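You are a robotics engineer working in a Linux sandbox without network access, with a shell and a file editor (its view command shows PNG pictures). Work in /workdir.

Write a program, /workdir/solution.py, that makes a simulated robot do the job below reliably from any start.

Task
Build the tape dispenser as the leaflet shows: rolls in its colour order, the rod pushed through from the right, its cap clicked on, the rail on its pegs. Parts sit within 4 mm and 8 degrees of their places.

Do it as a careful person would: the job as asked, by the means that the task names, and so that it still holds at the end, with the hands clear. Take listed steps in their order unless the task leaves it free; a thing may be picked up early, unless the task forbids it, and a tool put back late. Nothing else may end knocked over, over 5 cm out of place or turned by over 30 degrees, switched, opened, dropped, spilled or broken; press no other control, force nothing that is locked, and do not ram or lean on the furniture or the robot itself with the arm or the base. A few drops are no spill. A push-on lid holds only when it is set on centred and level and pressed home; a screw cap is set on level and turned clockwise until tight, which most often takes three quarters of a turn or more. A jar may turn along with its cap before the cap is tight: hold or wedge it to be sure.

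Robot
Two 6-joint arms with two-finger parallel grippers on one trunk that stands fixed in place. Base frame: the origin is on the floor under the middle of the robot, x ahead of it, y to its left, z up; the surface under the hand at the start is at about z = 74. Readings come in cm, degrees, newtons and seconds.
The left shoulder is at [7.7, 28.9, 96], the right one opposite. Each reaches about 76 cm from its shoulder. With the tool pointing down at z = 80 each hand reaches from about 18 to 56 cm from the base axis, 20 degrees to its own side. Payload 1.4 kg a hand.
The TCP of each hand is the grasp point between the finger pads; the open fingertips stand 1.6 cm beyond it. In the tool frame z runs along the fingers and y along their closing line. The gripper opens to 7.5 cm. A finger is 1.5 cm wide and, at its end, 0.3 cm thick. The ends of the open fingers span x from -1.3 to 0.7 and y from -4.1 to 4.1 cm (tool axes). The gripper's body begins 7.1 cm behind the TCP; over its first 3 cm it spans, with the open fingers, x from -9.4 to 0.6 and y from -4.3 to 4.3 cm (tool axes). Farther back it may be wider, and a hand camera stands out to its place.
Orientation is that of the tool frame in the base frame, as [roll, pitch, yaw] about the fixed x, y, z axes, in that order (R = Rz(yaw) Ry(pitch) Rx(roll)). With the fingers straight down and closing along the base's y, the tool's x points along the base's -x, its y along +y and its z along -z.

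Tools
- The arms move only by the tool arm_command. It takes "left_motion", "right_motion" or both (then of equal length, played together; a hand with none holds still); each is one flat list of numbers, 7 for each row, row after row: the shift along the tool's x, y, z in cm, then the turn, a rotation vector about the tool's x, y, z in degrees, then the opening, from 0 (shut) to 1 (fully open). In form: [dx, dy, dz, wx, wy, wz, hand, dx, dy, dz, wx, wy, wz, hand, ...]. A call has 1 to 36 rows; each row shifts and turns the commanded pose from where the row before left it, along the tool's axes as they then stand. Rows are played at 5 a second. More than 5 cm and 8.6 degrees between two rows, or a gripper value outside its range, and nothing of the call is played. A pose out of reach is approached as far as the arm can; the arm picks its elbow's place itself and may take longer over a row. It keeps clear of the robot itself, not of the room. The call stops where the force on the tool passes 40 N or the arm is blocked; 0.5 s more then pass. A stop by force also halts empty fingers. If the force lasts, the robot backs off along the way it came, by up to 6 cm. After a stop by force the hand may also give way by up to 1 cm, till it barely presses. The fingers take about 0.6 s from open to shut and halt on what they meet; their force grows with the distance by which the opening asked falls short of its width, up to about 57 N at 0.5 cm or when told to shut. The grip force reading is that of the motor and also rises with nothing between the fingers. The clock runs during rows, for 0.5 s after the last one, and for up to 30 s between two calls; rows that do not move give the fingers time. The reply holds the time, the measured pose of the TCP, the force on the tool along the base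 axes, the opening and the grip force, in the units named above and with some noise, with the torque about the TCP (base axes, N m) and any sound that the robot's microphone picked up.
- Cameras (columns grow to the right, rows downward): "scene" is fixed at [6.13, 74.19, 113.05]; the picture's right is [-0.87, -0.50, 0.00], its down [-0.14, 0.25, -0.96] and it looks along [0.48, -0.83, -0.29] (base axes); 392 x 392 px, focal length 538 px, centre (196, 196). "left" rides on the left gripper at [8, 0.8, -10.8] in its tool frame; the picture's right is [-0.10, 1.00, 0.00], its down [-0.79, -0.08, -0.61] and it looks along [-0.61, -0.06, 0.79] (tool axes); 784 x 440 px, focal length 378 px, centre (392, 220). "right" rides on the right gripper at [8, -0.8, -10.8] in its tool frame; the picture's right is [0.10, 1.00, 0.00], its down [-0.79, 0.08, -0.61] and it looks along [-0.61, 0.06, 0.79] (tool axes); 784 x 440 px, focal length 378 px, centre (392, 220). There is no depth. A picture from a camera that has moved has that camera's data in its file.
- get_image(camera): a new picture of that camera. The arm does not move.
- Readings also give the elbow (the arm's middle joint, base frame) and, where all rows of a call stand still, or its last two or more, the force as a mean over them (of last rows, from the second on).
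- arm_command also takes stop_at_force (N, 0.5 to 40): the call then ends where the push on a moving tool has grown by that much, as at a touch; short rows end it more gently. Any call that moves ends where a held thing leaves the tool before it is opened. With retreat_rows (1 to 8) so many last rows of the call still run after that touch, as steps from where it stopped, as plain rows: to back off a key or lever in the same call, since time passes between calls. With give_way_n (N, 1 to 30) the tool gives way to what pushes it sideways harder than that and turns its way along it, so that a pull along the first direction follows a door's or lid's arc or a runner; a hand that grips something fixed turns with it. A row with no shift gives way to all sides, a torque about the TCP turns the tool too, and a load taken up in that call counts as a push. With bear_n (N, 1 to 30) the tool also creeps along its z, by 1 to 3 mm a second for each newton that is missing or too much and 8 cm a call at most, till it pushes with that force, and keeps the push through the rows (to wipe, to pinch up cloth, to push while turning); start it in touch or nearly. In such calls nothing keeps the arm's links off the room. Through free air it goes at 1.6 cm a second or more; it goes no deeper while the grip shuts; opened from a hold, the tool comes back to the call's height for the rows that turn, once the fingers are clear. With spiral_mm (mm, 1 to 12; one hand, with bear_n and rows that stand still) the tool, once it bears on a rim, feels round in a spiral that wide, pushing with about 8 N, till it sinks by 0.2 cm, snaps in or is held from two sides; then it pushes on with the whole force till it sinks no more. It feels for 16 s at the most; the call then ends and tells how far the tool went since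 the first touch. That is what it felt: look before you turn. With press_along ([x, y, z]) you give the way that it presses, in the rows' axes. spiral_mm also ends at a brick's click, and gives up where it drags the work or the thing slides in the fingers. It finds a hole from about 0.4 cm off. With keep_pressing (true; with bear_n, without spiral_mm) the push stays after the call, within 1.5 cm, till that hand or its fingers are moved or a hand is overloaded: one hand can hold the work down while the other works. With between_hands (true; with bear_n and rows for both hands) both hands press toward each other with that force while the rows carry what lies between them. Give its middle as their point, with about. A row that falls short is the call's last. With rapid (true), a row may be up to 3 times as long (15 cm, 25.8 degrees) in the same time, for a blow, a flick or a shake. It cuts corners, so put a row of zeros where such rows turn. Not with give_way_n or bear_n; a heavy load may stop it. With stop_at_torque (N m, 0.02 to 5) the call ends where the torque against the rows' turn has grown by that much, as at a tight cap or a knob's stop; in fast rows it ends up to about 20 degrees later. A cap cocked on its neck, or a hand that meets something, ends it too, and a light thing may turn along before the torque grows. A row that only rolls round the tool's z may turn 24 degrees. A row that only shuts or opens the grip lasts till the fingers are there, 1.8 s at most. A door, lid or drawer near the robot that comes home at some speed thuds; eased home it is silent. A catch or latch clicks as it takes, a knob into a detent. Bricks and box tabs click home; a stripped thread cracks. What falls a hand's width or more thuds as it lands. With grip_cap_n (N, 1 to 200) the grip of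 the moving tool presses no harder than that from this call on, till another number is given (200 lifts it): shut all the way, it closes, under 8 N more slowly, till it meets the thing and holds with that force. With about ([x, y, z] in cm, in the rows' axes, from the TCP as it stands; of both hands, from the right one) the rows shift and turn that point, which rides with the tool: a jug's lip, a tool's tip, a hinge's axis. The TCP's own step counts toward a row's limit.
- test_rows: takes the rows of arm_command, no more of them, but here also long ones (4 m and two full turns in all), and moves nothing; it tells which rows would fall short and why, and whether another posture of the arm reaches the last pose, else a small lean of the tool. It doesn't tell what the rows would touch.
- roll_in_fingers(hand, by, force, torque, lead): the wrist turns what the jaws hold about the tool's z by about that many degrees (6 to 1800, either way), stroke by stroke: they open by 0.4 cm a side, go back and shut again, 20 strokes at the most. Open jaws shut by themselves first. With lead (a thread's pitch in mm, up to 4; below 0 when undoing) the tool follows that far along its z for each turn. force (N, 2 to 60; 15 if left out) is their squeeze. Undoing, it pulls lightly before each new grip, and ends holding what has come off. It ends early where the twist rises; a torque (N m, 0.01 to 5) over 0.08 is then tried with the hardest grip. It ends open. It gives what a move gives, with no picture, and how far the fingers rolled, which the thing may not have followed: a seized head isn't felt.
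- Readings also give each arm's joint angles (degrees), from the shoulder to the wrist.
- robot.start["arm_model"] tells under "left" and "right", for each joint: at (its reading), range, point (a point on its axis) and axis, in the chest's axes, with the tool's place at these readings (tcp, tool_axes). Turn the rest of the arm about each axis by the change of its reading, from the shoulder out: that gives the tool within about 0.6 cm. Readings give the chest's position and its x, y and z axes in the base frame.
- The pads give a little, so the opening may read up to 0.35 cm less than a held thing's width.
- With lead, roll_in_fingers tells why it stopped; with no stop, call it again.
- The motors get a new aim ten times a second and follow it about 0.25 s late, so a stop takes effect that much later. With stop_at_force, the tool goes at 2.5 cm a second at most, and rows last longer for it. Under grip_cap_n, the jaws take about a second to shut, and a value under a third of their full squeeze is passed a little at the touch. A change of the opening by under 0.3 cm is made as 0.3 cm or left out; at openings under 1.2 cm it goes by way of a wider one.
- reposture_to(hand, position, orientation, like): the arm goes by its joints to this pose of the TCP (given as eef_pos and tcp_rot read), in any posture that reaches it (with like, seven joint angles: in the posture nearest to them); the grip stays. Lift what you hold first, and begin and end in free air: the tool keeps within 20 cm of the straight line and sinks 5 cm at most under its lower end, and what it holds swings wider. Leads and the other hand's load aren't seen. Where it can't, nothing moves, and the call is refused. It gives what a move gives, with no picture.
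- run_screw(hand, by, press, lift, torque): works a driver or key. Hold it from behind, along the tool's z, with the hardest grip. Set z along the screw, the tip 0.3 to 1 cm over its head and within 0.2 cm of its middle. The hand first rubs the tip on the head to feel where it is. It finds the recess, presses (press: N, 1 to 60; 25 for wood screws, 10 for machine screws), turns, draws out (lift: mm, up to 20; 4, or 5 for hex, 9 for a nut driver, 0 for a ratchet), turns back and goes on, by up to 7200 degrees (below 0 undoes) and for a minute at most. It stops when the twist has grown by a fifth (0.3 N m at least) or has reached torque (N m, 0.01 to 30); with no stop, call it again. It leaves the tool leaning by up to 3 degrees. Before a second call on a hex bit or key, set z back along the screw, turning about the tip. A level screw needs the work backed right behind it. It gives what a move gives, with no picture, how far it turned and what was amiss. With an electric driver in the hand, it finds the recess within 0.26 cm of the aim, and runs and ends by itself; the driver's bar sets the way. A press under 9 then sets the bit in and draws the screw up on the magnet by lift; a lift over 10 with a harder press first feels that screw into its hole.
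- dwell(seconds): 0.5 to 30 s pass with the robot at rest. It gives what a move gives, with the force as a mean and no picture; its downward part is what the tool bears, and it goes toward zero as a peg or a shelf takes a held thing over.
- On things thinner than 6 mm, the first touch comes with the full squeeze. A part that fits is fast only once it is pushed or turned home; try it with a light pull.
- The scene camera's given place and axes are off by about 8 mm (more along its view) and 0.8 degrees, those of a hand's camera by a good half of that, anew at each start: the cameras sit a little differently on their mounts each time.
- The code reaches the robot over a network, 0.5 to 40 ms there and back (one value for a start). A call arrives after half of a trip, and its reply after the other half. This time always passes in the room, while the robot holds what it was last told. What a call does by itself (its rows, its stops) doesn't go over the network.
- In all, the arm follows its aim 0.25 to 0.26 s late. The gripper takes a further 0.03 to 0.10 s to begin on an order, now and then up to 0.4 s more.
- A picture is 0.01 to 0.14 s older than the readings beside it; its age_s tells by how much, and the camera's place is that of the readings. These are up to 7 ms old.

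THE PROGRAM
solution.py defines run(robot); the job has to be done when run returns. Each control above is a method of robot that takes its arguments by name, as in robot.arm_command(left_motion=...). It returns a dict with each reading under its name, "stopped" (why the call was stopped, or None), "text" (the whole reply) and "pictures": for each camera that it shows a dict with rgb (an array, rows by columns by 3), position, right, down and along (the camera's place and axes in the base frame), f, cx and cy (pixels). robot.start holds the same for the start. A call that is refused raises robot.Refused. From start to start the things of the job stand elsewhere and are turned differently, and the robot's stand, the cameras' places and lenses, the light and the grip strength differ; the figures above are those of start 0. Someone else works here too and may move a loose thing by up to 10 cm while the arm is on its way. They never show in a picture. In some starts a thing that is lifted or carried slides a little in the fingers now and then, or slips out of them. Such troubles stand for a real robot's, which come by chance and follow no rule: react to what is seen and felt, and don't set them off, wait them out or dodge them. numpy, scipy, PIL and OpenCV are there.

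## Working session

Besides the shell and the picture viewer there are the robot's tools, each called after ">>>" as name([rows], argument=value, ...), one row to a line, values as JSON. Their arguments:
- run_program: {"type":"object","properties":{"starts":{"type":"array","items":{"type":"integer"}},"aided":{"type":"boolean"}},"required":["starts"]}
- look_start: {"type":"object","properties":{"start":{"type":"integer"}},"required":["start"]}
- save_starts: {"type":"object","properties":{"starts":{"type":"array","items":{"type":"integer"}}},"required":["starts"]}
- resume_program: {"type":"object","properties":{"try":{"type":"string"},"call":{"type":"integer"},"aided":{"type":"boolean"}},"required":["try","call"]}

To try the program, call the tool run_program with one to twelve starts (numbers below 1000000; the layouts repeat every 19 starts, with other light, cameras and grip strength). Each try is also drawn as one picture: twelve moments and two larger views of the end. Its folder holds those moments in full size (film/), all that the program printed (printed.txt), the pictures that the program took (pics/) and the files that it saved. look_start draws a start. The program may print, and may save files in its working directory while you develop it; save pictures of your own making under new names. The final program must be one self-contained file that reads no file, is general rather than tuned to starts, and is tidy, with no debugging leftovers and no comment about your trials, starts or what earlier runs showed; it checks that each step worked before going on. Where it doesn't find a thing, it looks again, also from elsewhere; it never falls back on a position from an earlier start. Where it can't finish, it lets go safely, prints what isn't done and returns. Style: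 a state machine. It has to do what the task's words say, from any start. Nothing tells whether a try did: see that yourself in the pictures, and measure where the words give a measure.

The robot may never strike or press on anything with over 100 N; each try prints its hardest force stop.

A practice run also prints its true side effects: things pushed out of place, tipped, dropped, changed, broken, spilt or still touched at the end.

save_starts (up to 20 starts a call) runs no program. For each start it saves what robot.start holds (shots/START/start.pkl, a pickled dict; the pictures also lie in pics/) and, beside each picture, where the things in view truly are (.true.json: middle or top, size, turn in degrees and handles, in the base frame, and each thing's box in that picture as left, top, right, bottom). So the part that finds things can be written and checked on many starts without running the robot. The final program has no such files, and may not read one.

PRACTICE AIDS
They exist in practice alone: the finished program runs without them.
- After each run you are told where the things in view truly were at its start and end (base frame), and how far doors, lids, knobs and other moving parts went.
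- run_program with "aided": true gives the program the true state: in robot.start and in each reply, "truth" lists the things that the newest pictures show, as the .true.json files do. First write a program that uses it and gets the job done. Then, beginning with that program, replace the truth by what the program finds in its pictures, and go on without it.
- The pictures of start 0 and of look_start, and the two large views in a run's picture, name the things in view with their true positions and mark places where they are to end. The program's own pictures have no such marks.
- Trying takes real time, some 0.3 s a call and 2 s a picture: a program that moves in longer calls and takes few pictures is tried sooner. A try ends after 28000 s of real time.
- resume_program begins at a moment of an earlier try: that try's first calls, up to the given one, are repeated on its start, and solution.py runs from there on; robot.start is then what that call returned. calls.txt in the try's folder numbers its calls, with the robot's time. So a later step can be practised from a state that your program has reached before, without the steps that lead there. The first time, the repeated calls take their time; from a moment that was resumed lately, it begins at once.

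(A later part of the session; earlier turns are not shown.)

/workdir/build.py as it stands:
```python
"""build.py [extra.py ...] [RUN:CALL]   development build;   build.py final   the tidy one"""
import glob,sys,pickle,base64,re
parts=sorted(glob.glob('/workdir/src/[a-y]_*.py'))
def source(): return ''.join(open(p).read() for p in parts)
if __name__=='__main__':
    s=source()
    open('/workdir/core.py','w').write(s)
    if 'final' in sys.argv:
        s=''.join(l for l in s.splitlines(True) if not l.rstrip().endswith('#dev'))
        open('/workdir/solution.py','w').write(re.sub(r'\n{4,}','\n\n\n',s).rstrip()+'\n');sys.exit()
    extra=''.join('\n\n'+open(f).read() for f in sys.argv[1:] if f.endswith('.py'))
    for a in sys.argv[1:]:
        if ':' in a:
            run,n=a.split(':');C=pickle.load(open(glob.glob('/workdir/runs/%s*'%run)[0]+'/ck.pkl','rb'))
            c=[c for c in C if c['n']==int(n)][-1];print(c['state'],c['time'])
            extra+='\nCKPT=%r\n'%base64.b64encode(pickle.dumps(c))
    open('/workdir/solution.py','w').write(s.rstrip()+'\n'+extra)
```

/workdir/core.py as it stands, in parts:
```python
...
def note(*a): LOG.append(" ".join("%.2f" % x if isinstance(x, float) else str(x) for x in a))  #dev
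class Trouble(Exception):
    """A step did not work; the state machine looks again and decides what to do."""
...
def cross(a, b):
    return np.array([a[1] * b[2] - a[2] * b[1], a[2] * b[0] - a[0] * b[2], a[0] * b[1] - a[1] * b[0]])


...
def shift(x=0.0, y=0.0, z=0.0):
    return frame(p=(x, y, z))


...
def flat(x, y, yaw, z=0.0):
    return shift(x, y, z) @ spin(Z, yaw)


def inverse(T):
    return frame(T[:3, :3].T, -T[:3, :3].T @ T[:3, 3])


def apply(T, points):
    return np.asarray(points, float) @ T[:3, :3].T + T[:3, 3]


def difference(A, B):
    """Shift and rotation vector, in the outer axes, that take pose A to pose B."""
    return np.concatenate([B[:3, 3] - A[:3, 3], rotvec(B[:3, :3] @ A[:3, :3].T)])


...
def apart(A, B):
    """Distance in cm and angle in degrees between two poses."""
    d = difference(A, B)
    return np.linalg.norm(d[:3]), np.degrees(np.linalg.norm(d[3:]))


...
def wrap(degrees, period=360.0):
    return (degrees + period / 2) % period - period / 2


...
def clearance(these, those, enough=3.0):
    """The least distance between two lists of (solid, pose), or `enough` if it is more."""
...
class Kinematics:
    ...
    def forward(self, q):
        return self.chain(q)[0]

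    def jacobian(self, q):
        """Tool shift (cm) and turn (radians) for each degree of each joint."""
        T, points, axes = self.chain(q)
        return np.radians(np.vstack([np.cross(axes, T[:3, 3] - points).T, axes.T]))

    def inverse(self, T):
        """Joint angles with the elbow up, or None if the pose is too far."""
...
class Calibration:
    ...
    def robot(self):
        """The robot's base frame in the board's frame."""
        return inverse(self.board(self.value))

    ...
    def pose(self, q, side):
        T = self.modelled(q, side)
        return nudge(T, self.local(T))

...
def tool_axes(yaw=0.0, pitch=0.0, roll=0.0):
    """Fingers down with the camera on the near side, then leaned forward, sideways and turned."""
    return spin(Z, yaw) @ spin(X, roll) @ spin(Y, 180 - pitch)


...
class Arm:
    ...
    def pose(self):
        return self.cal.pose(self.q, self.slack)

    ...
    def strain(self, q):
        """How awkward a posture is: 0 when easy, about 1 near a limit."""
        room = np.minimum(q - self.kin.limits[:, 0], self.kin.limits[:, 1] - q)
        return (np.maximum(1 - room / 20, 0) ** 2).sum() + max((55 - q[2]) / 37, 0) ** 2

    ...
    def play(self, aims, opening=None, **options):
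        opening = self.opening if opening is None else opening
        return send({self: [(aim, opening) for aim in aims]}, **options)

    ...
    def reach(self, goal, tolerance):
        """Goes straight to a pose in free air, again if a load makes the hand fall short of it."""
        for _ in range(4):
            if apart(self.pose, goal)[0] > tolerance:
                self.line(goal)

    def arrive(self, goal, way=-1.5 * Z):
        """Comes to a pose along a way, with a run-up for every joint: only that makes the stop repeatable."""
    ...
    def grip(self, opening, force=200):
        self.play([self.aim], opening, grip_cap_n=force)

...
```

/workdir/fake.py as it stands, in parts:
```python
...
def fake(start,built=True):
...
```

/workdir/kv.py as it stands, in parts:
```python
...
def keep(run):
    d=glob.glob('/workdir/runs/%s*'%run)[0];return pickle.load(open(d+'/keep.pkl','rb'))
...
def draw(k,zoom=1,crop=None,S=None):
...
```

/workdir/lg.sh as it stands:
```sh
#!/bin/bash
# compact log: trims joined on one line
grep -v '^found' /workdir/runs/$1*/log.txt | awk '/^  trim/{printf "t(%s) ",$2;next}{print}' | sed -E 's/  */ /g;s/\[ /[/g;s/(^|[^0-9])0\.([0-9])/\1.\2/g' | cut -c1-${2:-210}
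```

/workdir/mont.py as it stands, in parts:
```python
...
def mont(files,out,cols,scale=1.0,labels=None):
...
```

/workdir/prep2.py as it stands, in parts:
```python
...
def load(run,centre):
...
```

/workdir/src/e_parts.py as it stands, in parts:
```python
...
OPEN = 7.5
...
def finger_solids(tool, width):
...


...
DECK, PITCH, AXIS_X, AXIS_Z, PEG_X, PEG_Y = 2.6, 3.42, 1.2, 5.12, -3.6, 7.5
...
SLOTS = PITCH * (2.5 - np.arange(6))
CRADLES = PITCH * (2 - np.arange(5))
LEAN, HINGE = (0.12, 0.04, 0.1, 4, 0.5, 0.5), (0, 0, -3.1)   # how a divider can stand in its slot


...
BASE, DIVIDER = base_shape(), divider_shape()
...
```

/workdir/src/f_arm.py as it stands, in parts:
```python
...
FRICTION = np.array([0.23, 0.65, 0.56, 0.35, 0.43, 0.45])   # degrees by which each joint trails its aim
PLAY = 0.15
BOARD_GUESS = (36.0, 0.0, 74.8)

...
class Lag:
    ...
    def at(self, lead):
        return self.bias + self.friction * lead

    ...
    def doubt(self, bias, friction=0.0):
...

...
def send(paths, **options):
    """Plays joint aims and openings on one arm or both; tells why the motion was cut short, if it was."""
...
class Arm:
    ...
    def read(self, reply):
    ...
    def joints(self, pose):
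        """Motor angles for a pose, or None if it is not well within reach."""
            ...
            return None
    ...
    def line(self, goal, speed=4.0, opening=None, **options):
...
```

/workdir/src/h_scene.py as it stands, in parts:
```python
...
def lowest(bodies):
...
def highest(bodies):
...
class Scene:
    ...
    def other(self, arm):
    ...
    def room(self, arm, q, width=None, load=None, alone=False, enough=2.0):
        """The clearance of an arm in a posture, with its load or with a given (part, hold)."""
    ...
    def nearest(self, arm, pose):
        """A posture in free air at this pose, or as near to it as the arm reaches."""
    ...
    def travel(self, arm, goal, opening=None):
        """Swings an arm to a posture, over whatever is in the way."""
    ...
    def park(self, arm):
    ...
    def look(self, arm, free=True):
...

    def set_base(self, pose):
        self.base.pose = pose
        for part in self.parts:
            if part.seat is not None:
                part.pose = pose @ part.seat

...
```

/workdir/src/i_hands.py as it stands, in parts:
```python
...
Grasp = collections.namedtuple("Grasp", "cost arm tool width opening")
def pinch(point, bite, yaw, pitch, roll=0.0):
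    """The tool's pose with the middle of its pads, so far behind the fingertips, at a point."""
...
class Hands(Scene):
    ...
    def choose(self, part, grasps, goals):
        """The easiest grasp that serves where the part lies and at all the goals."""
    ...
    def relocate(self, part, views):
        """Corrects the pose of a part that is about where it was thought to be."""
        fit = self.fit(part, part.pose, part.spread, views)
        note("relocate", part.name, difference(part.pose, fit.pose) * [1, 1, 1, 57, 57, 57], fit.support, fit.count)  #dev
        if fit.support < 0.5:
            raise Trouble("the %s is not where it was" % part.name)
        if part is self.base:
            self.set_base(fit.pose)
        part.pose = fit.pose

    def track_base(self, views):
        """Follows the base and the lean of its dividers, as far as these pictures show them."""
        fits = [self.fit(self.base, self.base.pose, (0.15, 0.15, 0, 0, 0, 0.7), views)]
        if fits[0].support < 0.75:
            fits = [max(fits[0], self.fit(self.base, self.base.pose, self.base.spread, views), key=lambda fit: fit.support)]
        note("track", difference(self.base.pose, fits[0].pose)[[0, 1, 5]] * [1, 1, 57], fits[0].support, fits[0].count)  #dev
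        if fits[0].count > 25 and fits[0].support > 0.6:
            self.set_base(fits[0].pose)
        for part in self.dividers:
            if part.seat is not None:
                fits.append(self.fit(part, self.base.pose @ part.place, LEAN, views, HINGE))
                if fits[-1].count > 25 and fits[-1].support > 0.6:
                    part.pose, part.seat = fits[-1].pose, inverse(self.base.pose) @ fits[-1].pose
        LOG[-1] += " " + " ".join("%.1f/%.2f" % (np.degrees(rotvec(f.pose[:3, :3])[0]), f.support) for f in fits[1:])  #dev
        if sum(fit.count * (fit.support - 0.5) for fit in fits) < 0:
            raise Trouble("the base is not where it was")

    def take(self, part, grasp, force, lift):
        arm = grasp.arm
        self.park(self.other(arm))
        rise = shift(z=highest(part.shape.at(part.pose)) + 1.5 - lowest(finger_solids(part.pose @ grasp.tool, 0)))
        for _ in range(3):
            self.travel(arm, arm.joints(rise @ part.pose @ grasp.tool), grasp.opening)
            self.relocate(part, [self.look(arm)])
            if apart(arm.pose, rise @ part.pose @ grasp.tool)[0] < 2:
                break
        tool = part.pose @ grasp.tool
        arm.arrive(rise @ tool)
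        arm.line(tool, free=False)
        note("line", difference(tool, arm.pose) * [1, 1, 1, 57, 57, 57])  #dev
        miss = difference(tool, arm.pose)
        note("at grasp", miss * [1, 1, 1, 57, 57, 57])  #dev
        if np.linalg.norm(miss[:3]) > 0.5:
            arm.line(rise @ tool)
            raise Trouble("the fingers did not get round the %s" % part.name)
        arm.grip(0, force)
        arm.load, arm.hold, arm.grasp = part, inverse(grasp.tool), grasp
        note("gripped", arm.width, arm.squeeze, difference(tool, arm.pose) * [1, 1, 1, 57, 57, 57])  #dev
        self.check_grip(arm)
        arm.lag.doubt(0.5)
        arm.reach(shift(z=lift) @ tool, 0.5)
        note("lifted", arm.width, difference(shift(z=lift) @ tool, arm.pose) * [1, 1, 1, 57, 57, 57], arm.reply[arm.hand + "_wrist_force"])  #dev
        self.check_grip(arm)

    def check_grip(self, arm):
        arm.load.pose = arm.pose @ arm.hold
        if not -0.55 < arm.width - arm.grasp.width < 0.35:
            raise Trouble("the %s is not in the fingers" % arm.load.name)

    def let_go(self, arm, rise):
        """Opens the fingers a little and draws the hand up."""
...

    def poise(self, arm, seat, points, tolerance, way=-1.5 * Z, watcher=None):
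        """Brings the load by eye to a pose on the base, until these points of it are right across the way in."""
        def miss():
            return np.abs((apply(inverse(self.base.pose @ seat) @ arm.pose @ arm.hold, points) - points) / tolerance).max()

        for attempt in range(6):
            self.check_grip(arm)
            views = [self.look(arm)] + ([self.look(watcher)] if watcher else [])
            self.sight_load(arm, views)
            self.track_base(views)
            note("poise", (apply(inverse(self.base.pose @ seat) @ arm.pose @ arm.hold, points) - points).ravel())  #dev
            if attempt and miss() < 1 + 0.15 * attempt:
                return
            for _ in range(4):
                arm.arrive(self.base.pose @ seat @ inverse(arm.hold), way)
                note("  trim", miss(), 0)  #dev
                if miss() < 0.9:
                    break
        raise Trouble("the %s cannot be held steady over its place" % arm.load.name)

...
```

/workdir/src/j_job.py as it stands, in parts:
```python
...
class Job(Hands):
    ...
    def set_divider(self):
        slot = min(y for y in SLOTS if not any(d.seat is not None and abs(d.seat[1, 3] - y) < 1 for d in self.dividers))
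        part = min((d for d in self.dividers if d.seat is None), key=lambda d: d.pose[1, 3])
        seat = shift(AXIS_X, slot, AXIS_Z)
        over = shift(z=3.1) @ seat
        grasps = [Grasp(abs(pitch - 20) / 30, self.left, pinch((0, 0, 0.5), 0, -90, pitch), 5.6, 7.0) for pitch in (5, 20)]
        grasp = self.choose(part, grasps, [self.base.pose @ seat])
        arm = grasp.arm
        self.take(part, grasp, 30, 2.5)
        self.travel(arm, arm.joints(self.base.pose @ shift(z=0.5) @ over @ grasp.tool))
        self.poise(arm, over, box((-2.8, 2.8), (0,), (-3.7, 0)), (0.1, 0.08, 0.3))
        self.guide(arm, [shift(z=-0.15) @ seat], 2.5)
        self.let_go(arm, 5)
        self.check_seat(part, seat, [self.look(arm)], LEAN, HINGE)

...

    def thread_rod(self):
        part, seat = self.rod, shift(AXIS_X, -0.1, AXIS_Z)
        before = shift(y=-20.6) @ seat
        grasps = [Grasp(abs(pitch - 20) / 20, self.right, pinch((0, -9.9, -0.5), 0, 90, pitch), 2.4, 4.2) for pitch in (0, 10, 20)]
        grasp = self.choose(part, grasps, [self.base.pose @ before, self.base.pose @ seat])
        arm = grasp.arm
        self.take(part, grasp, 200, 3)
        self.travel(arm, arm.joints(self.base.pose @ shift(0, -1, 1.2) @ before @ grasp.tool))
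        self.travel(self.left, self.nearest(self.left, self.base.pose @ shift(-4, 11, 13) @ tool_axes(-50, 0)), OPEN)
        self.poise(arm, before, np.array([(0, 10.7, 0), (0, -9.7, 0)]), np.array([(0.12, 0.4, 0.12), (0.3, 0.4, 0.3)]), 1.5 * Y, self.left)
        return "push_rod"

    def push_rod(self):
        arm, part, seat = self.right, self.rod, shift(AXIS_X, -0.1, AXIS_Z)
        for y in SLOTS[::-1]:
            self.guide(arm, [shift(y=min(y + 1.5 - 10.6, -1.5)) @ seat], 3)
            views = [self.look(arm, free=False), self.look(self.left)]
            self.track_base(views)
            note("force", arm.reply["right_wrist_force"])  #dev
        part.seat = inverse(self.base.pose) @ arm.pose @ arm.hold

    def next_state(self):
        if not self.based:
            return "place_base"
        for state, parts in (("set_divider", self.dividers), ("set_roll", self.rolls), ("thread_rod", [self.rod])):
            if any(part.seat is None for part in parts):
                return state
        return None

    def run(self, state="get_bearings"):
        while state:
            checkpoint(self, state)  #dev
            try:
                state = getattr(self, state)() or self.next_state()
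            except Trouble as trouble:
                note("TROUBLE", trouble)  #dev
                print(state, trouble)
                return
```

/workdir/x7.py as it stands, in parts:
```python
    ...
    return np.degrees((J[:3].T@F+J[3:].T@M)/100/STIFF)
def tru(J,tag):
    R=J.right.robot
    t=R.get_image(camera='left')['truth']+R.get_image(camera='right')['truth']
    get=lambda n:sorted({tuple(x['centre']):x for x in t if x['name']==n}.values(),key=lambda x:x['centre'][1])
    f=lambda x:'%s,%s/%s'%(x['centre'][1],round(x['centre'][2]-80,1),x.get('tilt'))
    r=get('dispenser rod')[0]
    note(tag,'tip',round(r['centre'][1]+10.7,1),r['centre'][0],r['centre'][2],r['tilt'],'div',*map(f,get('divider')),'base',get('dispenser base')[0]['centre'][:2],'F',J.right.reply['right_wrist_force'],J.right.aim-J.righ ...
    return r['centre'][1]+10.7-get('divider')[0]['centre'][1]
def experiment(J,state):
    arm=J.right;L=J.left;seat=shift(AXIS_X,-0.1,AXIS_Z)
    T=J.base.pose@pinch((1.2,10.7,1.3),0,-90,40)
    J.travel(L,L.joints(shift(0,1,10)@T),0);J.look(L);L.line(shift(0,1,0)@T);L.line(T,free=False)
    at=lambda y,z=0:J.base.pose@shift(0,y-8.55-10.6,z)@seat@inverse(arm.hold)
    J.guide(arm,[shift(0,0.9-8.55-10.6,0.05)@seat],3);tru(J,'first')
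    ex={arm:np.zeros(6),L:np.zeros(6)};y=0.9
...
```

```bash
cd /workdir && python3 - <<'E'
import re
p='src/f_arm.py';s=open(p).read()
s=s.replace('''PLAY = 0.15
''','''STIFFNESS = np.array([80.0, 80, 80, 11, 10, 10])            # N m per radian
PLAY = 0.15
''')
s=s.rstrip()+'''


class Push:
    """A hand that bears along a line through a point of its tool, with the give of its joints made up for."""

    def __init__(self, arm, origin, point, way):
        self.arm, self.origin, self.point, self.way = arm, origin, np.asarray(point, float), way
        self.force, self.trim = 0.0, np.zeros(6)

    @property
    def depth(self):
        """How far the hand has come beyond its origin."""
        return self.way @ (apply(self.arm.pose, self.point) - apply(self.origin, self.point))

    def posture(self, depth):
        q = self.arm.cal.joints(shift(*depth * self.way) @ self.origin, self.arm.slack)
        if q is None:
            raise Trouble("a push is out of reach")
        return q

    def give(self, q):
        """The degrees by which each joint gives under one newton."""
        way = self.way @ self.arm.cal.robot[:3, :3]
        lever = self.arm.kin.forward(q)[:3, :3] @ self.point
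        return np.degrees(np.degrees(np.r_[way, cross(lever, way)] @ self.arm.kin.jacobian(q)) / 100 / STIFFNESS)

    def path(self, depth):
        """Rows toward a depth, which also take out what the hand is off its line."""
        arm, q = self.arm, self.posture(depth)
        self.trim = 0.8 * self.trim + 0.6 * (self.posture(self.depth) - arm.q)
        goal = q + arm.lag.at(0) + self.force * self.give(q) + self.trim
        return [(arm.aim + s * (goal - arm.aim), arm.opening) for s in (1 / 3, 2 / 3, 1)]


class Vice:
    """Two hands that press against each other along one line: one drives, the other stands its ground."""

    def __init__(self, driver, anvil):
        self.driver, self.anvil, self.balance = driver, anvil, 0.0

    def step(self, depth):
        self.anvil.force = self.driver.force + self.balance
        stopped = send({self.driver.arm: self.driver.path(depth), self.anvil.arm: self.anvil.path(0)})
        self.balance = np.clip(self.balance - 1.6 * self.anvil.depth, -4 - 0.25 * self.driver.force, 4 + 0.25 * self.driver.force)
        note("  vice %.1f %.1f  %.2f %.2f" % (self.driver.force, self.balance, self.driver.depth, self.anvil.depth), *[(difference(shift(*p.depth * p.way) @ p.origin, p.arm.pose) * [1, 1, 1, 57, 57, 57])[[0, 2, 3, 5]] for p in (self.driver, self.anvil)], self.driver.arm.reply[self.driver.arm.hand + "_wrist_force"], "CLICK" * ("lick" in self.driver.arm.reply["text"]))  #dev
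        return stopped

    def advance(self, depth, rate):
        """One step toward a depth; the force grows by up to that rate while the hand falls behind."""
        before = self.driver.depth
        stopped = self.step(min(before + 0.8, depth + 0.3))
        self.driver.force = max(self.driver.force + rate * max(1 - (self.driver.depth - before) / 0.6, -1.5), 0)
        return stopped

    def relax(self):
        for share in np.linspace(1, 0, int(self.driver.force / 3) + 2)[1:] if self.driver.force else ():
            self.driver.force, self.balance = share * self.driver.force, share * self.balance
            self.step(self.driver.depth)
        for arm in (self.driver.arm, self.anvil.arm):
            arm.lag.doubt(0.5)


'''
open(p,'w').write(s)
E
grep -n "text" runs/029_start11/calls.txt | head -2; tail -3 runs/029_start11/calls.txt | cut -c1-300; python3 - <<'E'
import pickle
T=pickle.load(open('/workdir/runs/029_start11/trace.pkl','rb'))
print(T[-1]['text'])
E
```

```text
328 566.2 s arm_command
329 566.2 s get_image
330 566.2 s get_image
time: 566.2
left_eef_pos: [33.37, 14.73, 76.88]
left_tcp_rot: [-178.9, 39.1, 91.9]
left_wrist_force: [0.8, 3.8, -0.3]
left_ft_torque: [0.0, 0.03, 0.02]
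left_gripper_width: 0.0
left_grip_force: 38.8
left_joint angles: [16.5, 23.0, 0.0, 135.3, 8.6, 52.8, -67.5]
left_elbow: [17.8, 26.5, 120.29]
right_eef_pos: [34.24, -9.64, 80.75]
right_tcp_rot: [177.8, 17.2, -86.2]
right_wrist_force: [-6.9, -11.5, -0.2]
right_ft_torque: [0.0, -0.11, 0.21]
right_gripper_width: 2.24
right_grip_force: 50.6
right_joint angles: [34.2, 25.7, 0.0, 113.1, 34.2, 74.1, -58.9]
right_elbow: [17.11, -22.39, 119.8]
left joints allow a turn about the tool's z of: [50.0, -200.0]
right joints allow a turn about the tool's z of: [180.0, -60.0]
chest position: [-0.01, -0.01, 96.01]
chest axes: [[1.0, 0.0, 0.0], [0.0, 1.0, 0.0001], [0.0, -0.0001, 1.0]]
```

```bash
cd /workdir && python3 - <<'E'
p='src/i_hands.py';s=open(p).read()
a=s.index('    def take(self');b=s.index('    def check_grip')
s=s[:a]+'''    def seize(self, part, grasp, force):
        """Closes a hand on a part, from above and after a last look at it."""
        arm = grasp.arm
        rise = shift(z=highest(part.shape.at(part.pose)) + 1.5 - lowest(finger_solids(part.pose @ grasp.tool, 0)))
        for _ in range(3):
            self.travel(arm, arm.joints(rise @ part.pose @ grasp.tool), grasp.opening)
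            self.relocate(part, [self.look(arm)])
            if apart(arm.pose, rise @ part.pose @ grasp.tool)[0] < 2:
                break
        tool = part.pose @ grasp.tool
        arm.arrive(rise @ tool)
        arm.line(tool, free=False)
        note("at grasp", difference(tool, arm.pose) * [1, 1, 1, 57, 57, 57])  #dev
        if apart(tool, arm.pose)[0] > 0.5:
            arm.line(rise @ tool)
            raise Trouble("the fingers did not get round the %s" % part.name)
        arm.grip(0, force)
        arm.load, arm.hold, arm.grasp = part, inverse(grasp.tool), grasp
        note("gripped", arm.width, arm.squeeze, difference(tool, arm.pose) * [1, 1, 1, 57, 57, 57])  #dev
        self.check_grip(arm)
        arm.lag.doubt(0.5)
        return tool

    def take(self, part, grasp, force, lift):
        arm = grasp.arm
        if not self.other(arm).load:
            self.park(self.other(arm))
        tool = self.seize(part, grasp, force)
        arm.reach(shift(z=lift) @ tool, 0.5)
        note("lifted", arm.width, difference(shift(z=lift) @ tool, arm.pose) * [1, 1, 1, 57, 57, 57], arm.reply[arm.hand + "_wrist_force"])  #dev
        self.check_grip(arm)

'''+s[b:]
s=s.replace('''        fit = self.fit(part, part.pose, part.spread, views)
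        note("relocate"''','''        if part.seat is not None:
            self.track_base(views)
        fit = self.fit(part, part.pose, part.spread, views)
        note("relocate"''')
s=s.replace('''            self.set_base(fit.pose)
        part.pose = fit.pose
''','''            self.set_base(fit.pose)
        self.book(part, fit.pose)
''')
s=s.replace('''        arm.load.pose = arm.pose @ arm.hold
        arm.play(''','''        self.book(arm.load, arm.pose @ arm.hold)
        arm.play(''')
s=s.replace('''        arm.load.pose = arm.pose @ arm.hold
        if not -0.55''','''        self.book(arm.load, arm.pose @ arm.hold)
        if not -0.55''')
s=s.replace('''                    part.pose, part.seat = fits[-1].pose, inverse(self.base.pose) @ fits[-1].pose
''','''                    self.book(part, fits[-1].pose)
''')
open(p,'w').write(s)

p='src/h_scene.py';s=open(p).read()
s=s.replace('''    def set_base(self''','''    def book(self, part, pose):
        part.pose = pose
        if part.seat is not None:
            part.seat = inverse(self.base.pose) @ pose

    def set_base(self''')
open(p,'w').write(s)

p='src/e_parts.py';s=open(p).read()
s=s.replace('''LEAN, HINGE = (0.12, 0.04, 0.1, 4, 0.5, 0.5), (0, 0, -3.1)   # how a divider can stand in its slot
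''','''ROD_SEAT, CAP_SEAT, RAIL_SEAT = shift(AXIS_X, -0.1, AXIS_Z), shift(AXIS_X, 9.9, AXIS_Z), shift(PEG_X, 0, DECK + 1.3)
LEAN, HINGE = (0.12, 0.04, 0.1, 4, 0.5, 0.5), (0, 0, -3.1)   # how a divider can stand in its slot
THREADED = (0.1, 0.4, 0.15, 0.4, 0, 0.4)                     # how the rod and its cap can lie in the holes
''')
open(p,'w').write(s)

p='src/j_job.py';s=open(p).read()
a=s.index('    def thread_rod');b=s.index('    def run(self')
s=s[:a]+'''    def thread_rod(self):
        before = shift(y=-20.6) @ ROD_SEAT
        grasps = [Grasp(abs(pitch - 20) / 20, self.right, pinch((0, -9.9, -0.5), 0, 90, pitch), 2.4, 4.2) for pitch in (0, 10, 20)]
        grasp = self.choose(self.rod, grasps, [self.base.pose @ before, self.base.pose @ ROD_SEAT])
        arm = grasp.arm
        self.take(self.rod, grasp, 200, 3)
        self.travel(arm, arm.joints(self.base.pose @ shift(0, -1, 1.2) @ before @ grasp.tool))
        self.travel(self.left, self.nearest(self.left, self.base.pose @ shift(-4, 11, 13) @ tool_axes(-50, 0)), OPEN)
        self.poise(arm, before, np.array([(0, 10.7, 0), (0, -9.7, 0)]), np.array([(0.12, 0.4, 0.12), (0.3, 0.4, 0.3)]), 1.5 * Y, self.left)
        return "push_rod"

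    def brace(self):
        """Sets the shut left fingers against the left end of the base."""
        arm = self.left
        tools = [shift(AXIS_X, 10.3, 1.6) @ tool_axes(0, pitch, roll) @ shift(z=-1.6) for roll in (-45, -35) for pitch in (15, 0)]
        postures = [(arm.joints(self.base.pose @ shift(y=1.5) @ tool), tool) for tool in tools]
        tool = min([(arm.strain(q) - self.room(arm, q, 0, enough=0.8), i, tool) for i, (q, tool) in enumerate(postures) if q is not None]
                   or [(0, 0, tools[0])])[2]
        if apart(arm.pose, self.base.pose @ tool)[0] > 1.5:
            self.travel(arm, arm.joints(self.base.pose @ shift(0, 2.5, 3) @ tool), 0)
            self.track_base([self.look(arm)])
            arm.line(self.base.pose @ shift(y=1.2) @ tool)
        arm.line(self.base.pose @ shift(y=-0.25) @ tool, 2, free=False)
        note("braced", difference(self.base.pose @ tool, arm.pose) * [1, 1, 1, 57, 57, 57])  #dev
        return Push(arm, arm.pose, (0, 0, 1.6), -self.base.pose[:3, 1])

    def bear(self, arm, seat):
        """A push along the rod by the hand that holds its head or its cap."""
        middle = apply(arm.hold, (0, -9.7 if arm.load is self.rod else 0, 0))
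        return Push(arm, self.base.pose @ seat @ inverse(arm.hold), middle, -arm.side * self.base.pose[:3, 1])

    def headroom(self, arm, seat):
        """How far short of its seat the load must stop for the fingers to stay off the outer dividers."""
        outer = [body for y in SLOTS[[0, -1]] for body in DIVIDER.at(shift(AXIS_X, y, AXIS_Z))]
        return next(short for short in np.arange(0, 8, 0.1) if short > 7.8 or clearance(
            finger_solids(shift(y=arm.side * short) @ seat @ inverse(arm.hold), arm.width), outer, 0.1) >= 0.1)

    def drive_rod(self, depth):
        """Pushes the rod along its line to so far beyond its seat, against the braced base."""
        arm = self.right
        brace = self.brace()
        vice = Vice(self.bear(arm, ROD_SEAT), brace)
        for step in range(90):
            if vice.advance(depth - brace.depth, 0.9) or vice.driver.depth + brace.depth > depth or vice.driver.force > 20:
                break
            if step % 10 == 5:
                arm.grip(0, 30)
                self.look(arm, free=False)
                tru(self, step)  #dev
        tru(self, "end")  #dev
        vice.relax()
        self.track_base([self.look(self.left, free=False), self.look(arm, free=False)])
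        self.rod.seat, self.rod.place, self.rod.spread = shift(), ROD_SEAT, THREADED
        self.check_grip(arm)
        tru(self, "relaxed")  #dev
        note("rod at", difference(ROD_SEAT, self.rod.seat) * [1, 1, 1, 57, 57, 57])  #dev

    def push_rod(self):
        self.drive_rod(-self.headroom(self.right, ROD_SEAT) - 0.3)

    def hold_end(self, part):
        """Takes the built-in rod by its head, or its cap, with the hand leaning away from the dividers."""
        arm, y = (self.right, -10.0) if part is self.rod else (self.left, 0.3)
        if arm.load is part and self.headroom(arm, part.place) == 0:
            return
        if arm.load:
            self.let_go(arm, 3)
        self.seize(part, Grasp(0, arm, pinch((0, y, -0.4), 0, -90 * arm.side, 45), 2.4, 4.0), 40)

    def home_rod(self):
        self.hold_end(self.rod)
        self.drive_rod(0.3)
        if self.rod.seat[1, 3] < ROD_SEAT[1, 3] - 0.2:
            raise Trouble("the rod does not go home")

    def next_state(self):
        if not self.based:
            return "place_base"
        for state, parts in (("set_divider", self.dividers), ("set_roll", self.rolls), ("thread_rod", [self.rod])):
            if any(part.seat is None for part in parts):
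                return state
        if self.rod.seat[1, 3] < ROD_SEAT[1, 3] - 0.2:
            return "home_rod"
        return None

'''+s[b:]
open(p,'w').write(s)

p='xdev.py';s=open(p).read()
s=s.replace('CK=[]\n','''CK=[]
def tru(J,tag):
    R=J.right.robot
    if 'truth' not in J.right.reply: return
    t=R.get_image(camera='left')['truth']+R.get_image(camera='right')['truth']
    get=lambda n:sorted({tuple(x['centre']):x for x in t if x['name']==n}.values(),key=lambda x:x['centre'][1])
    if not get('dispenser base'): return
    b=get('dispenser base')[0];B=inverse(flat(*b['centre'][:2],wrap(b['yaw'],180),74.8))
    rel=lambda x,ref:'(%.1f %.1f %.1f/%s)'%(*(apply(B,x['centre'])-ref),x.get('tilt'))
    out=[rel(d,(AXIS_X,SLOTS[np.abs(SLOTS-apply(B,d['centre'])[1]).argmin()],AXIS_Z)) for d in get('divider')]
    for n,S in(('dispenser rod',ROD_SEAT),('end cap',CAP_SEAT),('front rail',RAIL_SEAT)):
        out+=[n.split()[-1]+rel(x,S[:3,3]) for x in get(n) if np.abs(apply(B,x['centre'])-S[:3,3])[[0,2]].max()<4]
    note('TRUE',tag,b['centre'][:2],b['yaw'],*out)
''')
open(p,'w').write(s)
E
grep -h -A12 '"dispenser base"' shots/11/pics/*left*.true.json | tr -d '\n ' | cut -c1-300; echo; python3 build.py xdev.py 025:259
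```

```text
{"time_s":0.0,"things":[{"name":"dispenserbase","centre":[38.6,6.0,76.8],"size":[20.0,9.6,4.1],"yaw":-90.0,"tilt":0,"foot_top_z":[74.8,78.9],"box":[86,81,342,208]},{"name":"divider","centre":[41.3,43.0,78.5],"size":[0.5,5.6,7.4],"yaw":-90.0,"tilt":0,"foot_top_z":[74.8,82.2],"box":[624,99,684,192]},{

push_rod 510.8
```

>>> resume_program(try="025_start11", call=259, aided=true)

```text
start 11: the program ran to its end; ended at 511 s after 0 calls; force stops 0; side effects: tape rod is still touched; picture: runs/030_start11/film.png
truly, at the start (base frame, cm): dispenser base middle [38.6, 6.0, 76.8], turned -90.0 degrees; divider middle [41.3, 43.0, 78.5], turned -90.0 degrees; divider middle [41.3, 39.0, 78.5], turned -90.0 degrees; divider middle [41.3, 35.0, 78.5], turned -90.0 degrees; divider middle [41.3, 31.0, 78.5], turned -90.0 degrees; divider middle [41.3, 27.0, 78.5], turned -90.0 degrees; divider middle [41.3, 23.0, 78.5], turned -90.0 degrees; washi tape middle [27.7, -22.7, 77.2], turned -180.0 degrees; washi tape middle [27.7, -33.9, 77.2], turned -180.0 degrees; washi tape middle [27.8, -11.5, 77.2], turned -180.0 degrees; washi tape middle [27.7, -28.3, 77.2], turned -180.0 degrees; washi tape middle [27.8, -17.1, 77.2], turned -180.0 degrees; dispenser rod middle [45.7, -22.2, 76.2], turned -91.0 degrees; front rail middle [23.0, 17.5, 76.3], turned -81.0 degrees; end cap middle [28.3, 27.0, 76.2], turned -90.0 degrees; blue project board middle [33.3, 4.5, 75.1], turned -90.0 degrees
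truly, at the end (base frame, cm): dispenser base middle [32.6, 3.0, 76.8], turned -90.0 degrees; divider middle [33.8, 11.8, 80.0], turned 90.0 degrees; divider middle [33.7, 7.9, 80.0], turned 90.0 degrees; divider middle [33.7, 4.4, 80.0], turned 90.0 degrees; divider middle [33.7, 1.0, 80.0], turned -90.0 degrees; divider middle [33.8, -2.4, 80.0], turned -90.0 degrees; divider middle [33.8, -5.8, 80.0], turned -90.0 degrees; washi tape middle [33.8, 10.0, 79.8], turned 180.0 degrees; washi tape middle [33.8, 6.2, 79.8], turned 0.0 degrees; washi tape middle [33.8, 2.8, 79.8], turned 179.0 degrees; washi tape middle [33.8, -0.6, 79.8], turned 179.0 degrees; dispenser rod middle [33.7, -18.1, 80.0], turned 148.0 degrees; front rail middle [23.0, 17.5, 76.3], turned -81.0 degrees; end cap middle [28.3, 27.0, 76.2], turned -90.0 degrees; blue project board middle [33.3, 4.5, 75.1], turned -90.0 degrees; folded teal t-shirt middle [49.5, -53.2, 77.1], turned -89.0 degrees
push_rod the left arm has no clear way
```

```bash
cd /workdir && cat runs/030*/log.txt; python3 - <<'E'
from fake import *
J=fake(11);L,R=J.arms;B=J.base.pose
for roll in (-45,-35):
  for pitch in (15,0):
    tool=shift(AXIS_X,10.3,1.6)@tool_axes(0,pitch,roll)@shift(z=-1.6)
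    for d in ((0,1.5,0),(0,2.5,3),(0,3,7)):
        q=L.joints(B@shift(*d)@tool)
        print(roll,pitch,d,None if q is None else (round(L.strain(q),2),round(J.room(L,q,0),2),round(J.room(L,q,7.5),2)))
E
```

```text
== push_rod call 259 t 511.00
TROUBLE the left arm has no clear way
== end call 259 t 511.00-45 15 (0, 1.5, 0) (np.float64(0.0), np.float64(1.27), np.float64(-1.38))
-45 15 (0, 2.5, 3) (np.float64(0.0), 2.0, np.float64(1.02))
-45 15 (0, 3, 7) (np.float64(0.0), 2.0, 2.0)
-45 0 (0, 1.5, 0) (np.float64(0.0), np.float64(1.38), np.float64(-1.27))
-45 0 (0, 2.5, 3) (np.float64(0.0), 2.0, np.float64(1.13))
-45 0 (0, 3, 7) (np.float64(0.0), 2.0, 2.0)
-35 15 (0, 1.5, 0) (np.float64(0.0), np.float64(1.3), np.float64(-0.85))
-35 15 (0, 2.5, 3) (np.float64(0.0), 2.0, np.float64(0.59))
-35 15 (0, 3, 7) (np.float64(0.0), 2.0, 2.0)
-35 0 (0, 1.5, 0) (np.float64(0.0), np.float64(1.42), np.float64(-0.73))
-35 0 (0, 2.5, 3) (np.float64(0.0), 2.0, np.float64(0.68))
-35 0 (0, 3, 7) (np.float64(0.0), 2.0, 2.0)
```

```bash
cd /workdir && python3 - <<'E'
p='src/j_job.py';s=open(p).read()
s=s.replace('''            self.travel(arm, arm.joints(self.base.pose @ shift(0, 2.5, 3) @ tool), 0)
''','''            arm.grip(0)
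            self.travel(arm, self.nearest(arm, self.base.pose @ shift(0, 3, 6) @ tool))
''')
open(p,'w').write(s)
E
python3 build.py xdev.py 025:259
```

```text
push_rod 510.8
```

>>> resume_program(try="025_start11", call=259, aided=true)

```text
start 11: the program ran to its end; ended at 629 s after 127 calls; force stops 0; side effects: tape base is still touched; tape rod is still touched; picture: runs/031_start11/film.png
truly, at the start (base frame, cm): dispenser base middle [38.6, 6.0, 76.8], turned -90.0 degrees; divider middle [41.3, 43.0, 78.5], turned -90.0 degrees; divider middle [41.3, 39.0, 78.5], turned -90.0 degrees; divider middle [41.3, 35.0, 78.5], turned -90.0 degrees; divider middle [41.3, 31.0, 78.5], turned -90.0 degrees; divider middle [41.3, 27.0, 78.5], turned -90.0 degrees; divider middle [41.3, 23.0, 78.5], turned -90.0 degrees; washi tape middle [27.7, -22.7, 77.2], turned -180.0 degrees; washi tape middle [27.7, -33.9, 77.2], turned -180.0 degrees; washi tape middle [27.8, -11.5, 77.2], turned -180.0 degrees; washi tape middle [27.7, -28.3, 77.2], turned -180.0 degrees; washi tape middle [27.8, -17.1, 77.2], turned -180.0 degrees; dispenser rod middle [45.7, -22.2, 76.2], turned -91.0 degrees; front rail middle [23.0, 17.5, 76.3], turned -81.0 degrees; end cap middle [28.3, 27.0, 76.2], turned -90.0 degrees; blue project board middle [33.3, 4.5, 75.1], turned -90.0 degrees
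truly, at the end (base frame, cm): dispenser base middle [32.6, 3.2, 76.8], turned -90.0 degrees; divider middle [33.7, 11.9, 80.0], turned 90.0 degrees; divider middle [33.8, 8.7, 80.2], turned 90.0 degrees; divider middle [33.8, 5.1, 80.0], turned 90.0 degrees; divider middle [33.8, 1.7, 80.0], turned -90.0 degrees; divider middle [33.8, -1.7, 80.0], turned -90.0 degrees; divider middle [33.9, -5.0, 80.1], turned -90.0 degrees; washi tape middle [33.8, 10.3, 79.8], turned -159.0 degrees; washi tape middle [33.8, 6.8, 79.8], turned 0.0 degrees; washi tape middle [33.8, 3.4, 79.8], turned -180.0 degrees; washi tape middle [33.8, 0.0, 79.8], turned -180.0 degrees; washi tape middle [33.8, -3.3, 79.8], turned -174.0 degrees; dispenser rod middle [33.8, 3.1, 80.0], turned -174.0 degrees; front rail middle [23.0, 17.5, 76.3], turned -81.0 degrees; end cap middle [28.3, 27.0, 76.2], turned -90.0 degrees; blue project board middle [33.3, 4.5, 75.1], turned -90.0 degrees
```

```bash
cd /workdir && ./lg.sh 031 200 | awk '/^ vice/{n++; if(n%3!=1) next} {print}'
```

```text
== push_rod call 259 t 511.00
look 0 left True [-.1 -.04 .03] 518.00
track [-.01 .09 .07] .89 47 -4.4/.76 .2/.97 1.3/.83 5.1/.85 3.0/.81 5.2/.96
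braced [.06 -.31 -.05 .24 -.03 .24]
 vice .0 -.1 -20.45 .05 [-.12 .12 -.23 .28] [-.02 -0. .08 .01] [-2.2, -.6, .0] 
 vice .4 -.3 -18.66 .05 [.1 0. .29 .18] [-0. -0. .1 .01] [.7, -1.3, -.3] 
look 1 right True [-.04 -.08 0. ] 530.30
TRUE 5 [32.6, 3.0] -90.00 (6.8 -.4 .1/8) (3.7 -.5 .1/4) (.5 -.6 .1/0) (-2.7 -.6 .1/5) (-6.1 -.6 .1/5) (-10.0 -.5 .1/5)
 vice 1.4 -.5 -18.24 .03 [-.13 -.03 -.88 -.52] [.01 -.01 .1 .04] [-.6, -4.4, -.1] 
 vice 4.0 -.8 -18.18 .08 [-.02 -.06 -.68 -.15] [.03 .03 .02 -0. ] [.8, -4.8, -.9] 
 vice 6.6 -1.3 -18.08 .12 [.1 -.03 -.5 .21] [.01 .03 -.02 -.1 ] [1.7, -7.4, -1.2] 
 vice 8.5 -2.1 -17.13 .16 [.11 -.03 .29 .41] [-.01 .05 -.12 -.14] [-.9, -8.6, .0] 
look 2 right True [-.02 -.21 .02] 542.50
TRUE 15 [32.6, 3.0] -90.00 (6.8 -.5 .2/9) (3.6 -.5 .1/5) (.5 -.6 .1/1) (-2.7 -.6 .1/4) (-6.1 -.6 .1/5) (-10.0 -.5 .1/5)
 vice 8.7 -2.9 -15.25 .16 [.08 .13 .4 .23] [.02 .03 -.15 -.06] [2.8, -8.0, -.4] 
 vice 6.6 -3.5 -11.66 .10 [.06 .25 .57 .37] [.02 0. .1 .16] [-3.0, -8.3, .4] 
 vice 5.4 -3.9 -9.83 .07 [-.08 .08 -.14 -.14] [.01 -.01 .21 .06] [-3.6, -8.1, 1.5] 
look 3 right True [.03 -.24 -0. ] 554.90
TRUE 25 [32.6, 3.0] -90.00 (6.7 -.5 .4/10) (3.5 -.5 .3/7) (.2 -.6 .3/5) (-3.0 -.6 .1/0) (-6.3 -.6 .1/1) (-10.0 -.5 .1/5)
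 vice 6.1 -4.2 -8.52 .07 [.01 .04 0. .21] [0. -0. .21 -.14] [-3.7, -8.7, .6] 
 vice 6.6 -4.5 -6.94 .08 [-.03 .07 .09 .17] [.03 -0. .13 -.11] [-3.0, -8.5, .2] 
 vice 6.9 -4.9 -5.25 .08 [-.1 .09 .27 .08] [.03 .01 .13 -.1 ] [-3.6, -10.8, .3] 
look 4 right True [.07 -.34 .01] 567.10
TRUE 35 [32.6, 3.1] -90.00 (6.8 -.5 .4/10) (3.6 -.5 .2/5) (.2 -.7 .3/6) (-3.1 -.7 .3/5) (-6.6 -.6 .2/7) (-10.0 -.5 .1/5) rod(3.9 1.2 .3/90)
 vice 7.8 -5.3 -4.67 .07 [-.12 .16 -.31 -.11] [.04 .01 .13 -.02] [-2.8, -10.7, 1.0] 
 vice 7.5 -5.7 -1.78 .08 [.07 .02 1.07 .36] [.03 .01 .11 -.04] [-.7, -6.3, -2.4] 
 vice 8.3 -5.9 -1.53 .05 [-.1 .13 -.41 -.03] [.02 .03 .09 .02] [2.3, -9.0, 1.9] 
TRUE end [32.6, 3.1] -90.00 (7.0 -.5 .2/5) (3.6 -.4 .3/5) (.2 -.6 .4/6) (-3.2 -.6 .4/5) (-7.0 -.5 .7/12) (-10.2 -.5 .2/9) rod(.6 1.3 .4/88)
 vice 8.1 -4.7 -1.43 .06 [-.01 -.04 -.03 .19] [.04 .03 .02 .03] [1.6, -6.1, 1.7] 
 vice .0 .1 -1.94 -.05 [.16 -.13 -.34 -.24] [.07 -0. .11 .13] [3.6, 1.3, -1.5] 
look 5 left True [-.29 .15 -.27] 582.10
look 6 right True [-.04 -.06 -.02] 582.10
track [.1 -.08 -.44] .86 145 -6.8/.85 -4.3/.79 -5.0/1.00 -4.5/.56 .3/.70 .9/.98
TRUE relaxed [32.6, 3.1] -90.00 (7.1 -.4 .1/3) (3.7 -.4 .2/2) (.3 -.5 .3/3) (-3.1 -.5 .4/2) (-6.6 -.4 .6/4) (-10.1 -.5 .2/7) rod(.8 1.4 .3/88)
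rod at [-.04 -1.57 -.15 .02 .15 .47]
== home_rod call 335 t 582.10
look 7 right True [-.04 -.01 .05] 587.90
track [-.12 .24 .77] .87 98 -.4/1.00 2.0/.88 .7/.71 .0/.00 1.3/.53 .0/.00
relocate rod [-.06 -.61 .02 -.03 -0. -.27] 1.00 57
at grasp [-.05 .02 .06 .11 .31 -.09]
gripped 2.24 40.20 [-.02 .05 .05 .15 .17 -.19]
braced [.13 -.14 -.02 .59 -.17 .32]
 vice 1.1 -.2 -1.65 .05 [-.12 -.03 -.56 -.42] [-.08 0. -.04 -.01] [-.4, -4.6, 2.5] 
 vice 3.7 -.7 -1.57 .11 [-.11 -.01 -.51 -.24] [-.06 .01 -.04 -.11] [-4.0, -6.4, 2.1] 
look 8 right True [.02 -.21 -.01] 602.30
TRUE 5 [32.6, 3.1] -90.00 (7.0 -.5 .1/5) (3.7 -.5 .1/1) (.4 -.4 .1/0) (-3.0 -.5 .1/0) (-6.8 -.5 .2/9) (-10.0 -.5 .1/5) rod(.4 1.3 -.0/89)
 vice 6.3 -1.3 -1.67 .15 [-.01 -.05 -.51 -.39] [-.06 .02 -.13 -.14] [-3.3, -8.2, 1.1] 
 vice 8.1 -2.1 -.46 .16 [.07 .22 .54 .42] [-.06 .03 -.11 -.13] [1.1, -8.8, .0] 
 vice 9.0 -2.8 .09 .16 [-.02 .13 .38 -.2 ] [-.07 .04 -.11 -.13] [-1.1, -14.1, 3.4] 
look 9 right True [.09 -.32 -.05] 614.70
TRUE 15 [32.6, 3.2] -90.00 (6.9 -.4 .1/9) (3.7 -.5 .1/5) (.3 -.5 .1/5) (-3.1 -.5 .1/5) (-6.8 -.5 .2/9) (-10.0 -.5 .1/5) rod(-1.2 1.3 .1/90)
 vice 11.6 -3.7 .03 .19 [.02 .08 -.07 -.36] [-.09 .04 -.11 -.12] [-3.7, -16.5, 2.2] 
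 vice 14.2 -4.7 .08 .21 [-0. .15 -.02 -.08] [-.08 .06 -.2 -.05] [-1.5, -17.6, 3.3] 
TRUE end [32.6, 3.2] -90.00 (6.9 -.4 .1/9) (3.7 -.5 .1/5) (.3 -.5 .1/5) (-3.1 -.5 .1/5) (-6.8 -.5 .3/9) (-10.0 -.5 .1/6) rod(-1.2 1.3 .1/90)
 vice 8.9 -3.3 .00 .15 [.04 .09 -.25 -0. ] [-.09 0. .06 -.05] [-3.2, -10.2, 2.7] 
 vice .2 -.2 -.25 .05 [.14 -.06 -.43 -.12] [.07 -.06 .41 .23] [2.8, .3, .3] 
look 10 left True [-.29 .13 -.27] 628.70
look 11 right True [-.01 -.09 .05] 628.70
track [0. -.19 .04] .90 174 -3.0/.80 -9.3/.82 -4.2/.98 -5.6/.76 -3.6/.76 -4.2/.96
TRUE relaxed [32.6, 3.2] -90.00 (7.0 -.4 .2/6) (3.7 -.5 .1/5) (.3 -.5 .1/5) (-3.1 -.5 .1/5) (-6.7 -.5 .3/7) (-9.9 -.6 .1/3) rod(-1.1 1.3 .1/89)
rod at [.06 .09 .02 -.01 -.14 .15]
== end call 386 t 628.70
```

```bash
cd /workdir && sed -i "s/wrap(b\['yaw'\],180),74.8/wrap(b['yaw']+90,180),74.88/" xdev.py && python3 - <<'E'
p='src/i_hands.py';s=open(p).read()
s=s.replace('''    def poise(self, arm, seat, points, tolerance, way=-1.5 * Z, watcher=None):
        """Brings the load by eye to a pose on the base, until these points of it are right across the way in."""
        def miss():
            return np.abs((apply(inverse(self.base.pose @ seat) @ arm.pose @ arm.hold, points) - points) / tolerance).max()
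''','''    def poise(self, arm, goal, points, tolerance, way=-1.5 * Z, watcher=None):
        """Brings the load by eye to a pose, asked for anew after each look, until these points of it are right."""
        def miss():
            return np.abs((apply(inverse(goal()) @ arm.pose @ arm.hold, points) - points) / tolerance).max()
''')
s=s.replace('''(apply(inverse(self.base.pose @ seat) @ arm.pose @ arm.hold, points) - points).ravel())  #dev''','''(apply(inverse(goal()) @ arm.pose @ arm.hold, points) - points).ravel())  #dev''')
s=s.replace('''arm.arrive(self.base.pose @ seat @ inverse(arm.hold), way)''','''arm.arrive(goal() @ inverse(arm.hold), way)''')
open(p,'w').write(s)
p='src/j_job.py';s=open(p).read()
s=s.replace("self.poise(arm, over,","self.poise(arm, lambda: self.base.pose @ over,")
s=s.replace("self.poise(arm, before,","self.poise(arm, lambda: self.base.pose @ before,")
s=s.replace('''    def next_state''','''    def rod_end(self):
        """The pose of the cap when it is home on the rod, as the rod lies in the last hole."""
        x, _, z = max((part.seat[:3, 3] for part in self.dividers), key=lambda centre: centre[1])
        return shift(x, self.rod.seat[1, 3] + CAP_SEAT[1, 3] - ROD_SEAT[1, 3], z)

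    def set_cap(self):
        self.hold_end(self.rod)
        grasps = [Grasp((40 - pitch) / 30, self.left, pinch((0, 0.4, -0.4), 0, -90, pitch), 2.4, 4.0) for pitch in (40, 30, 20, 10)]
        grasp = self.choose(self.cap, grasps, [self.base.pose @ CAP_SEAT])
        arm, before = grasp.arm, shift(y=2.4)
        self.take(self.cap, grasp, 40, 3)
        self.travel(arm, arm.joints(self.base.pose @ shift(0, 2.5, 0.5) @ before @ self.rod_end() @ grasp.tool))
        self.poise(arm, lambda: self.base.pose @ before @ self.rod_end(), np.array([(0, -1.1, 0)]), (0.08, 0.3, 0.08), -1.5 * Y)
        tru(self, "poised")  #dev
        return "press_cap"

    def press_cap(self):
        arm, seat = self.left, self.rod_end()
        head = self.bear(self.right, self.rod.seat)
        vice = Vice(self.bear(arm, seat), head)
        depth = 0.5 - self.headroom(arm, CAP_SEAT)
        note("depth", depth)  #dev
        for step in range(60):
            if vice.advance(depth, 1.2) or vice.driver.depth + head.depth > depth or vice.driver.force > 26 or "lick" in arm.reply["text"]:
                break
            if step % 5 == 4: self.look(arm, free=False), self.look(self.right, free=False), tru(self, step)  #dev
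        note(arm.reply["text"][:200])  #dev
        tru(self, "end")  #dev
        vice.relax()
        self.track_base([self.look(self.left, free=False), self.look(self.right, free=False)])
        self.cap.seat, self.cap.place, self.cap.spread = shift(), CAP_SEAT, THREADED
        self.check_grip(arm)
        tru(self, "relaxed")  #dev

    def next_state''')
s=s.replace('''        if self.rod.seat[1, 3] < ROD_SEAT[1, 3] - 0.2:
            return "home_rod"
''','''        if self.cap.seat is None:
            return "home_rod" if self.rod.seat[1, 3] < ROD_SEAT[1, 3] - 0.4 else "set_cap"
''')
s=s.replace('''        self.drive_rod(0.3)
        if self.rod.seat[1, 3] < ROD_SEAT[1, 3] - 0.2:''','''        self.drive_rod(0)
        if self.rod.seat[1, 3] < ROD_SEAT[1, 3] - 0.4:''')
open(p,'w').write(s)
E
python3 build.py xdev.py 031:386
```

```text
end 628.7
```

>>> resume_program(try="031_start11", call=386, aided=true)

```text
start 11: the program ran to its end; ended at 642 s after 5 calls; force stops 0; side effects: tapes board is still touched; tape rod is still touched; picture: runs/032_start11/film.png
truly, at the start (base frame, cm): dispenser base middle [38.6, 6.0, 76.8], turned -90.0 degrees; divider middle [41.3, 43.0, 78.5], turned -90.0 degrees; divider middle [41.3, 39.0, 78.5], turned -90.0 degrees; divider middle [41.3, 35.0, 78.5], turned -90.0 degrees; divider middle [41.3, 31.0, 78.5], turned -90.0 degrees; divider middle [41.3, 27.0, 78.5], turned -90.0 degrees; divider middle [41.3, 23.0, 78.5], turned -90.0 degrees; washi tape middle [27.7, -22.7, 77.2], turned -180.0 degrees; washi tape middle [27.7, -33.9, 77.2], turned -180.0 degrees; washi tape middle [27.8, -11.5, 77.2], turned -180.0 degrees; washi tape middle [27.7, -28.3, 77.2], turned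 -180.0 degrees; washi tape middle [27.8, -17.1, 77.2], turned -180.0 degrees; dispenser rod middle [45.7, -22.2, 76.2], turned -91.0 degrees; front rail middle [23.0, 17.5, 76.3], turned -81.0 degrees; end cap middle [28.3, 27.0, 76.2], turned -90.0 degrees; blue project board middle [33.3, 4.5, 75.1], turned -90.0 degrees
truly, at the end (base frame, cm): dispenser base middle [32.7, 2.6, 76.8], turned -90.0 degrees; divider middle [34.0, 11.2, 80.0], turned 90.0 degrees; divider middle [34.1, 8.0, 80.1], turned 90.0 degrees; divider middle [33.9, 4.3, 80.0], turned 90.0 degrees; divider middle [33.9, 0.9, 80.0], turned -90.0 degrees; divider middle [33.9, -2.4, 80.0], turned -90.0 degrees; divider middle [33.9, -5.6, 80.0], turned -90.0 degrees; dispenser rod middle [34.0, 2.5, 79.9], turned -172.0 degrees; front rail middle [23.0, 17.5, 76.3], turned -81.0 degrees; end cap middle [28.3, 27.0, 76.2], turned -88.0 degrees; blue project board middle [33.3, 4.5, 75.1], turned -90.0 degrees; tape dispenser leaflet middle [64.5, 13.1, 87.3], turned -94.0 degrees
set_cap the cap is not in the fingers
```

```bash
cd /workdir && ./lg.sh 032 200
```

```text
== set_cap call 386 t 629.20
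chose cap left .33 .33
look 0 left True [-.11 -.11 -.06] 636.60
relocate cap [-.01 -.08 -.06 0. 0. 1.14] .91 92
at grasp [-.06 -.02 -.05 -.16 .28 0. ]
gripped 2.75 37.80 [.1 .08 -.11 .16 -.22 .07]
TROUBLE the cap is not in the fingers
== end call 391 t 641.90
```

```bash
cd /workdir && python3 - <<'E'
from kv import *
K=keep('032');ims=[draw(K[0],3,(280,60,520,260))]
import glob
print(sorted(glob.glob('runs/032*/film/*')))
im=Image.open(sorted(glob.glob('runs/032*/film.png'))[0]);print(im.size)
ims.append(im.crop((640,600,1280,1000)))
mont(ims,'v/a.png',2,1,[0,1])
E
```

```text
['runs/032_start11/film/00_511s.png', 'runs/032_start11/film/01_511s.png', 'runs/032_start11/film/02_538s.png', 'runs/032_start11/film/03_538s.png', 'runs/032_start11/film/04_567s.png', 'runs/032_start11/film/05_567s.png', 'runs/032_start11/film/06_598s.png', 'runs/032_start11/film/07_598s.png', 'runs/032_start11/film/08_629s.png', 'runs/032_start11/film/09_629s.png', 'runs/032_start11/film/10_642s.png', 'runs/032_start11/film/11_642s.png']
(1280, 1000)
```

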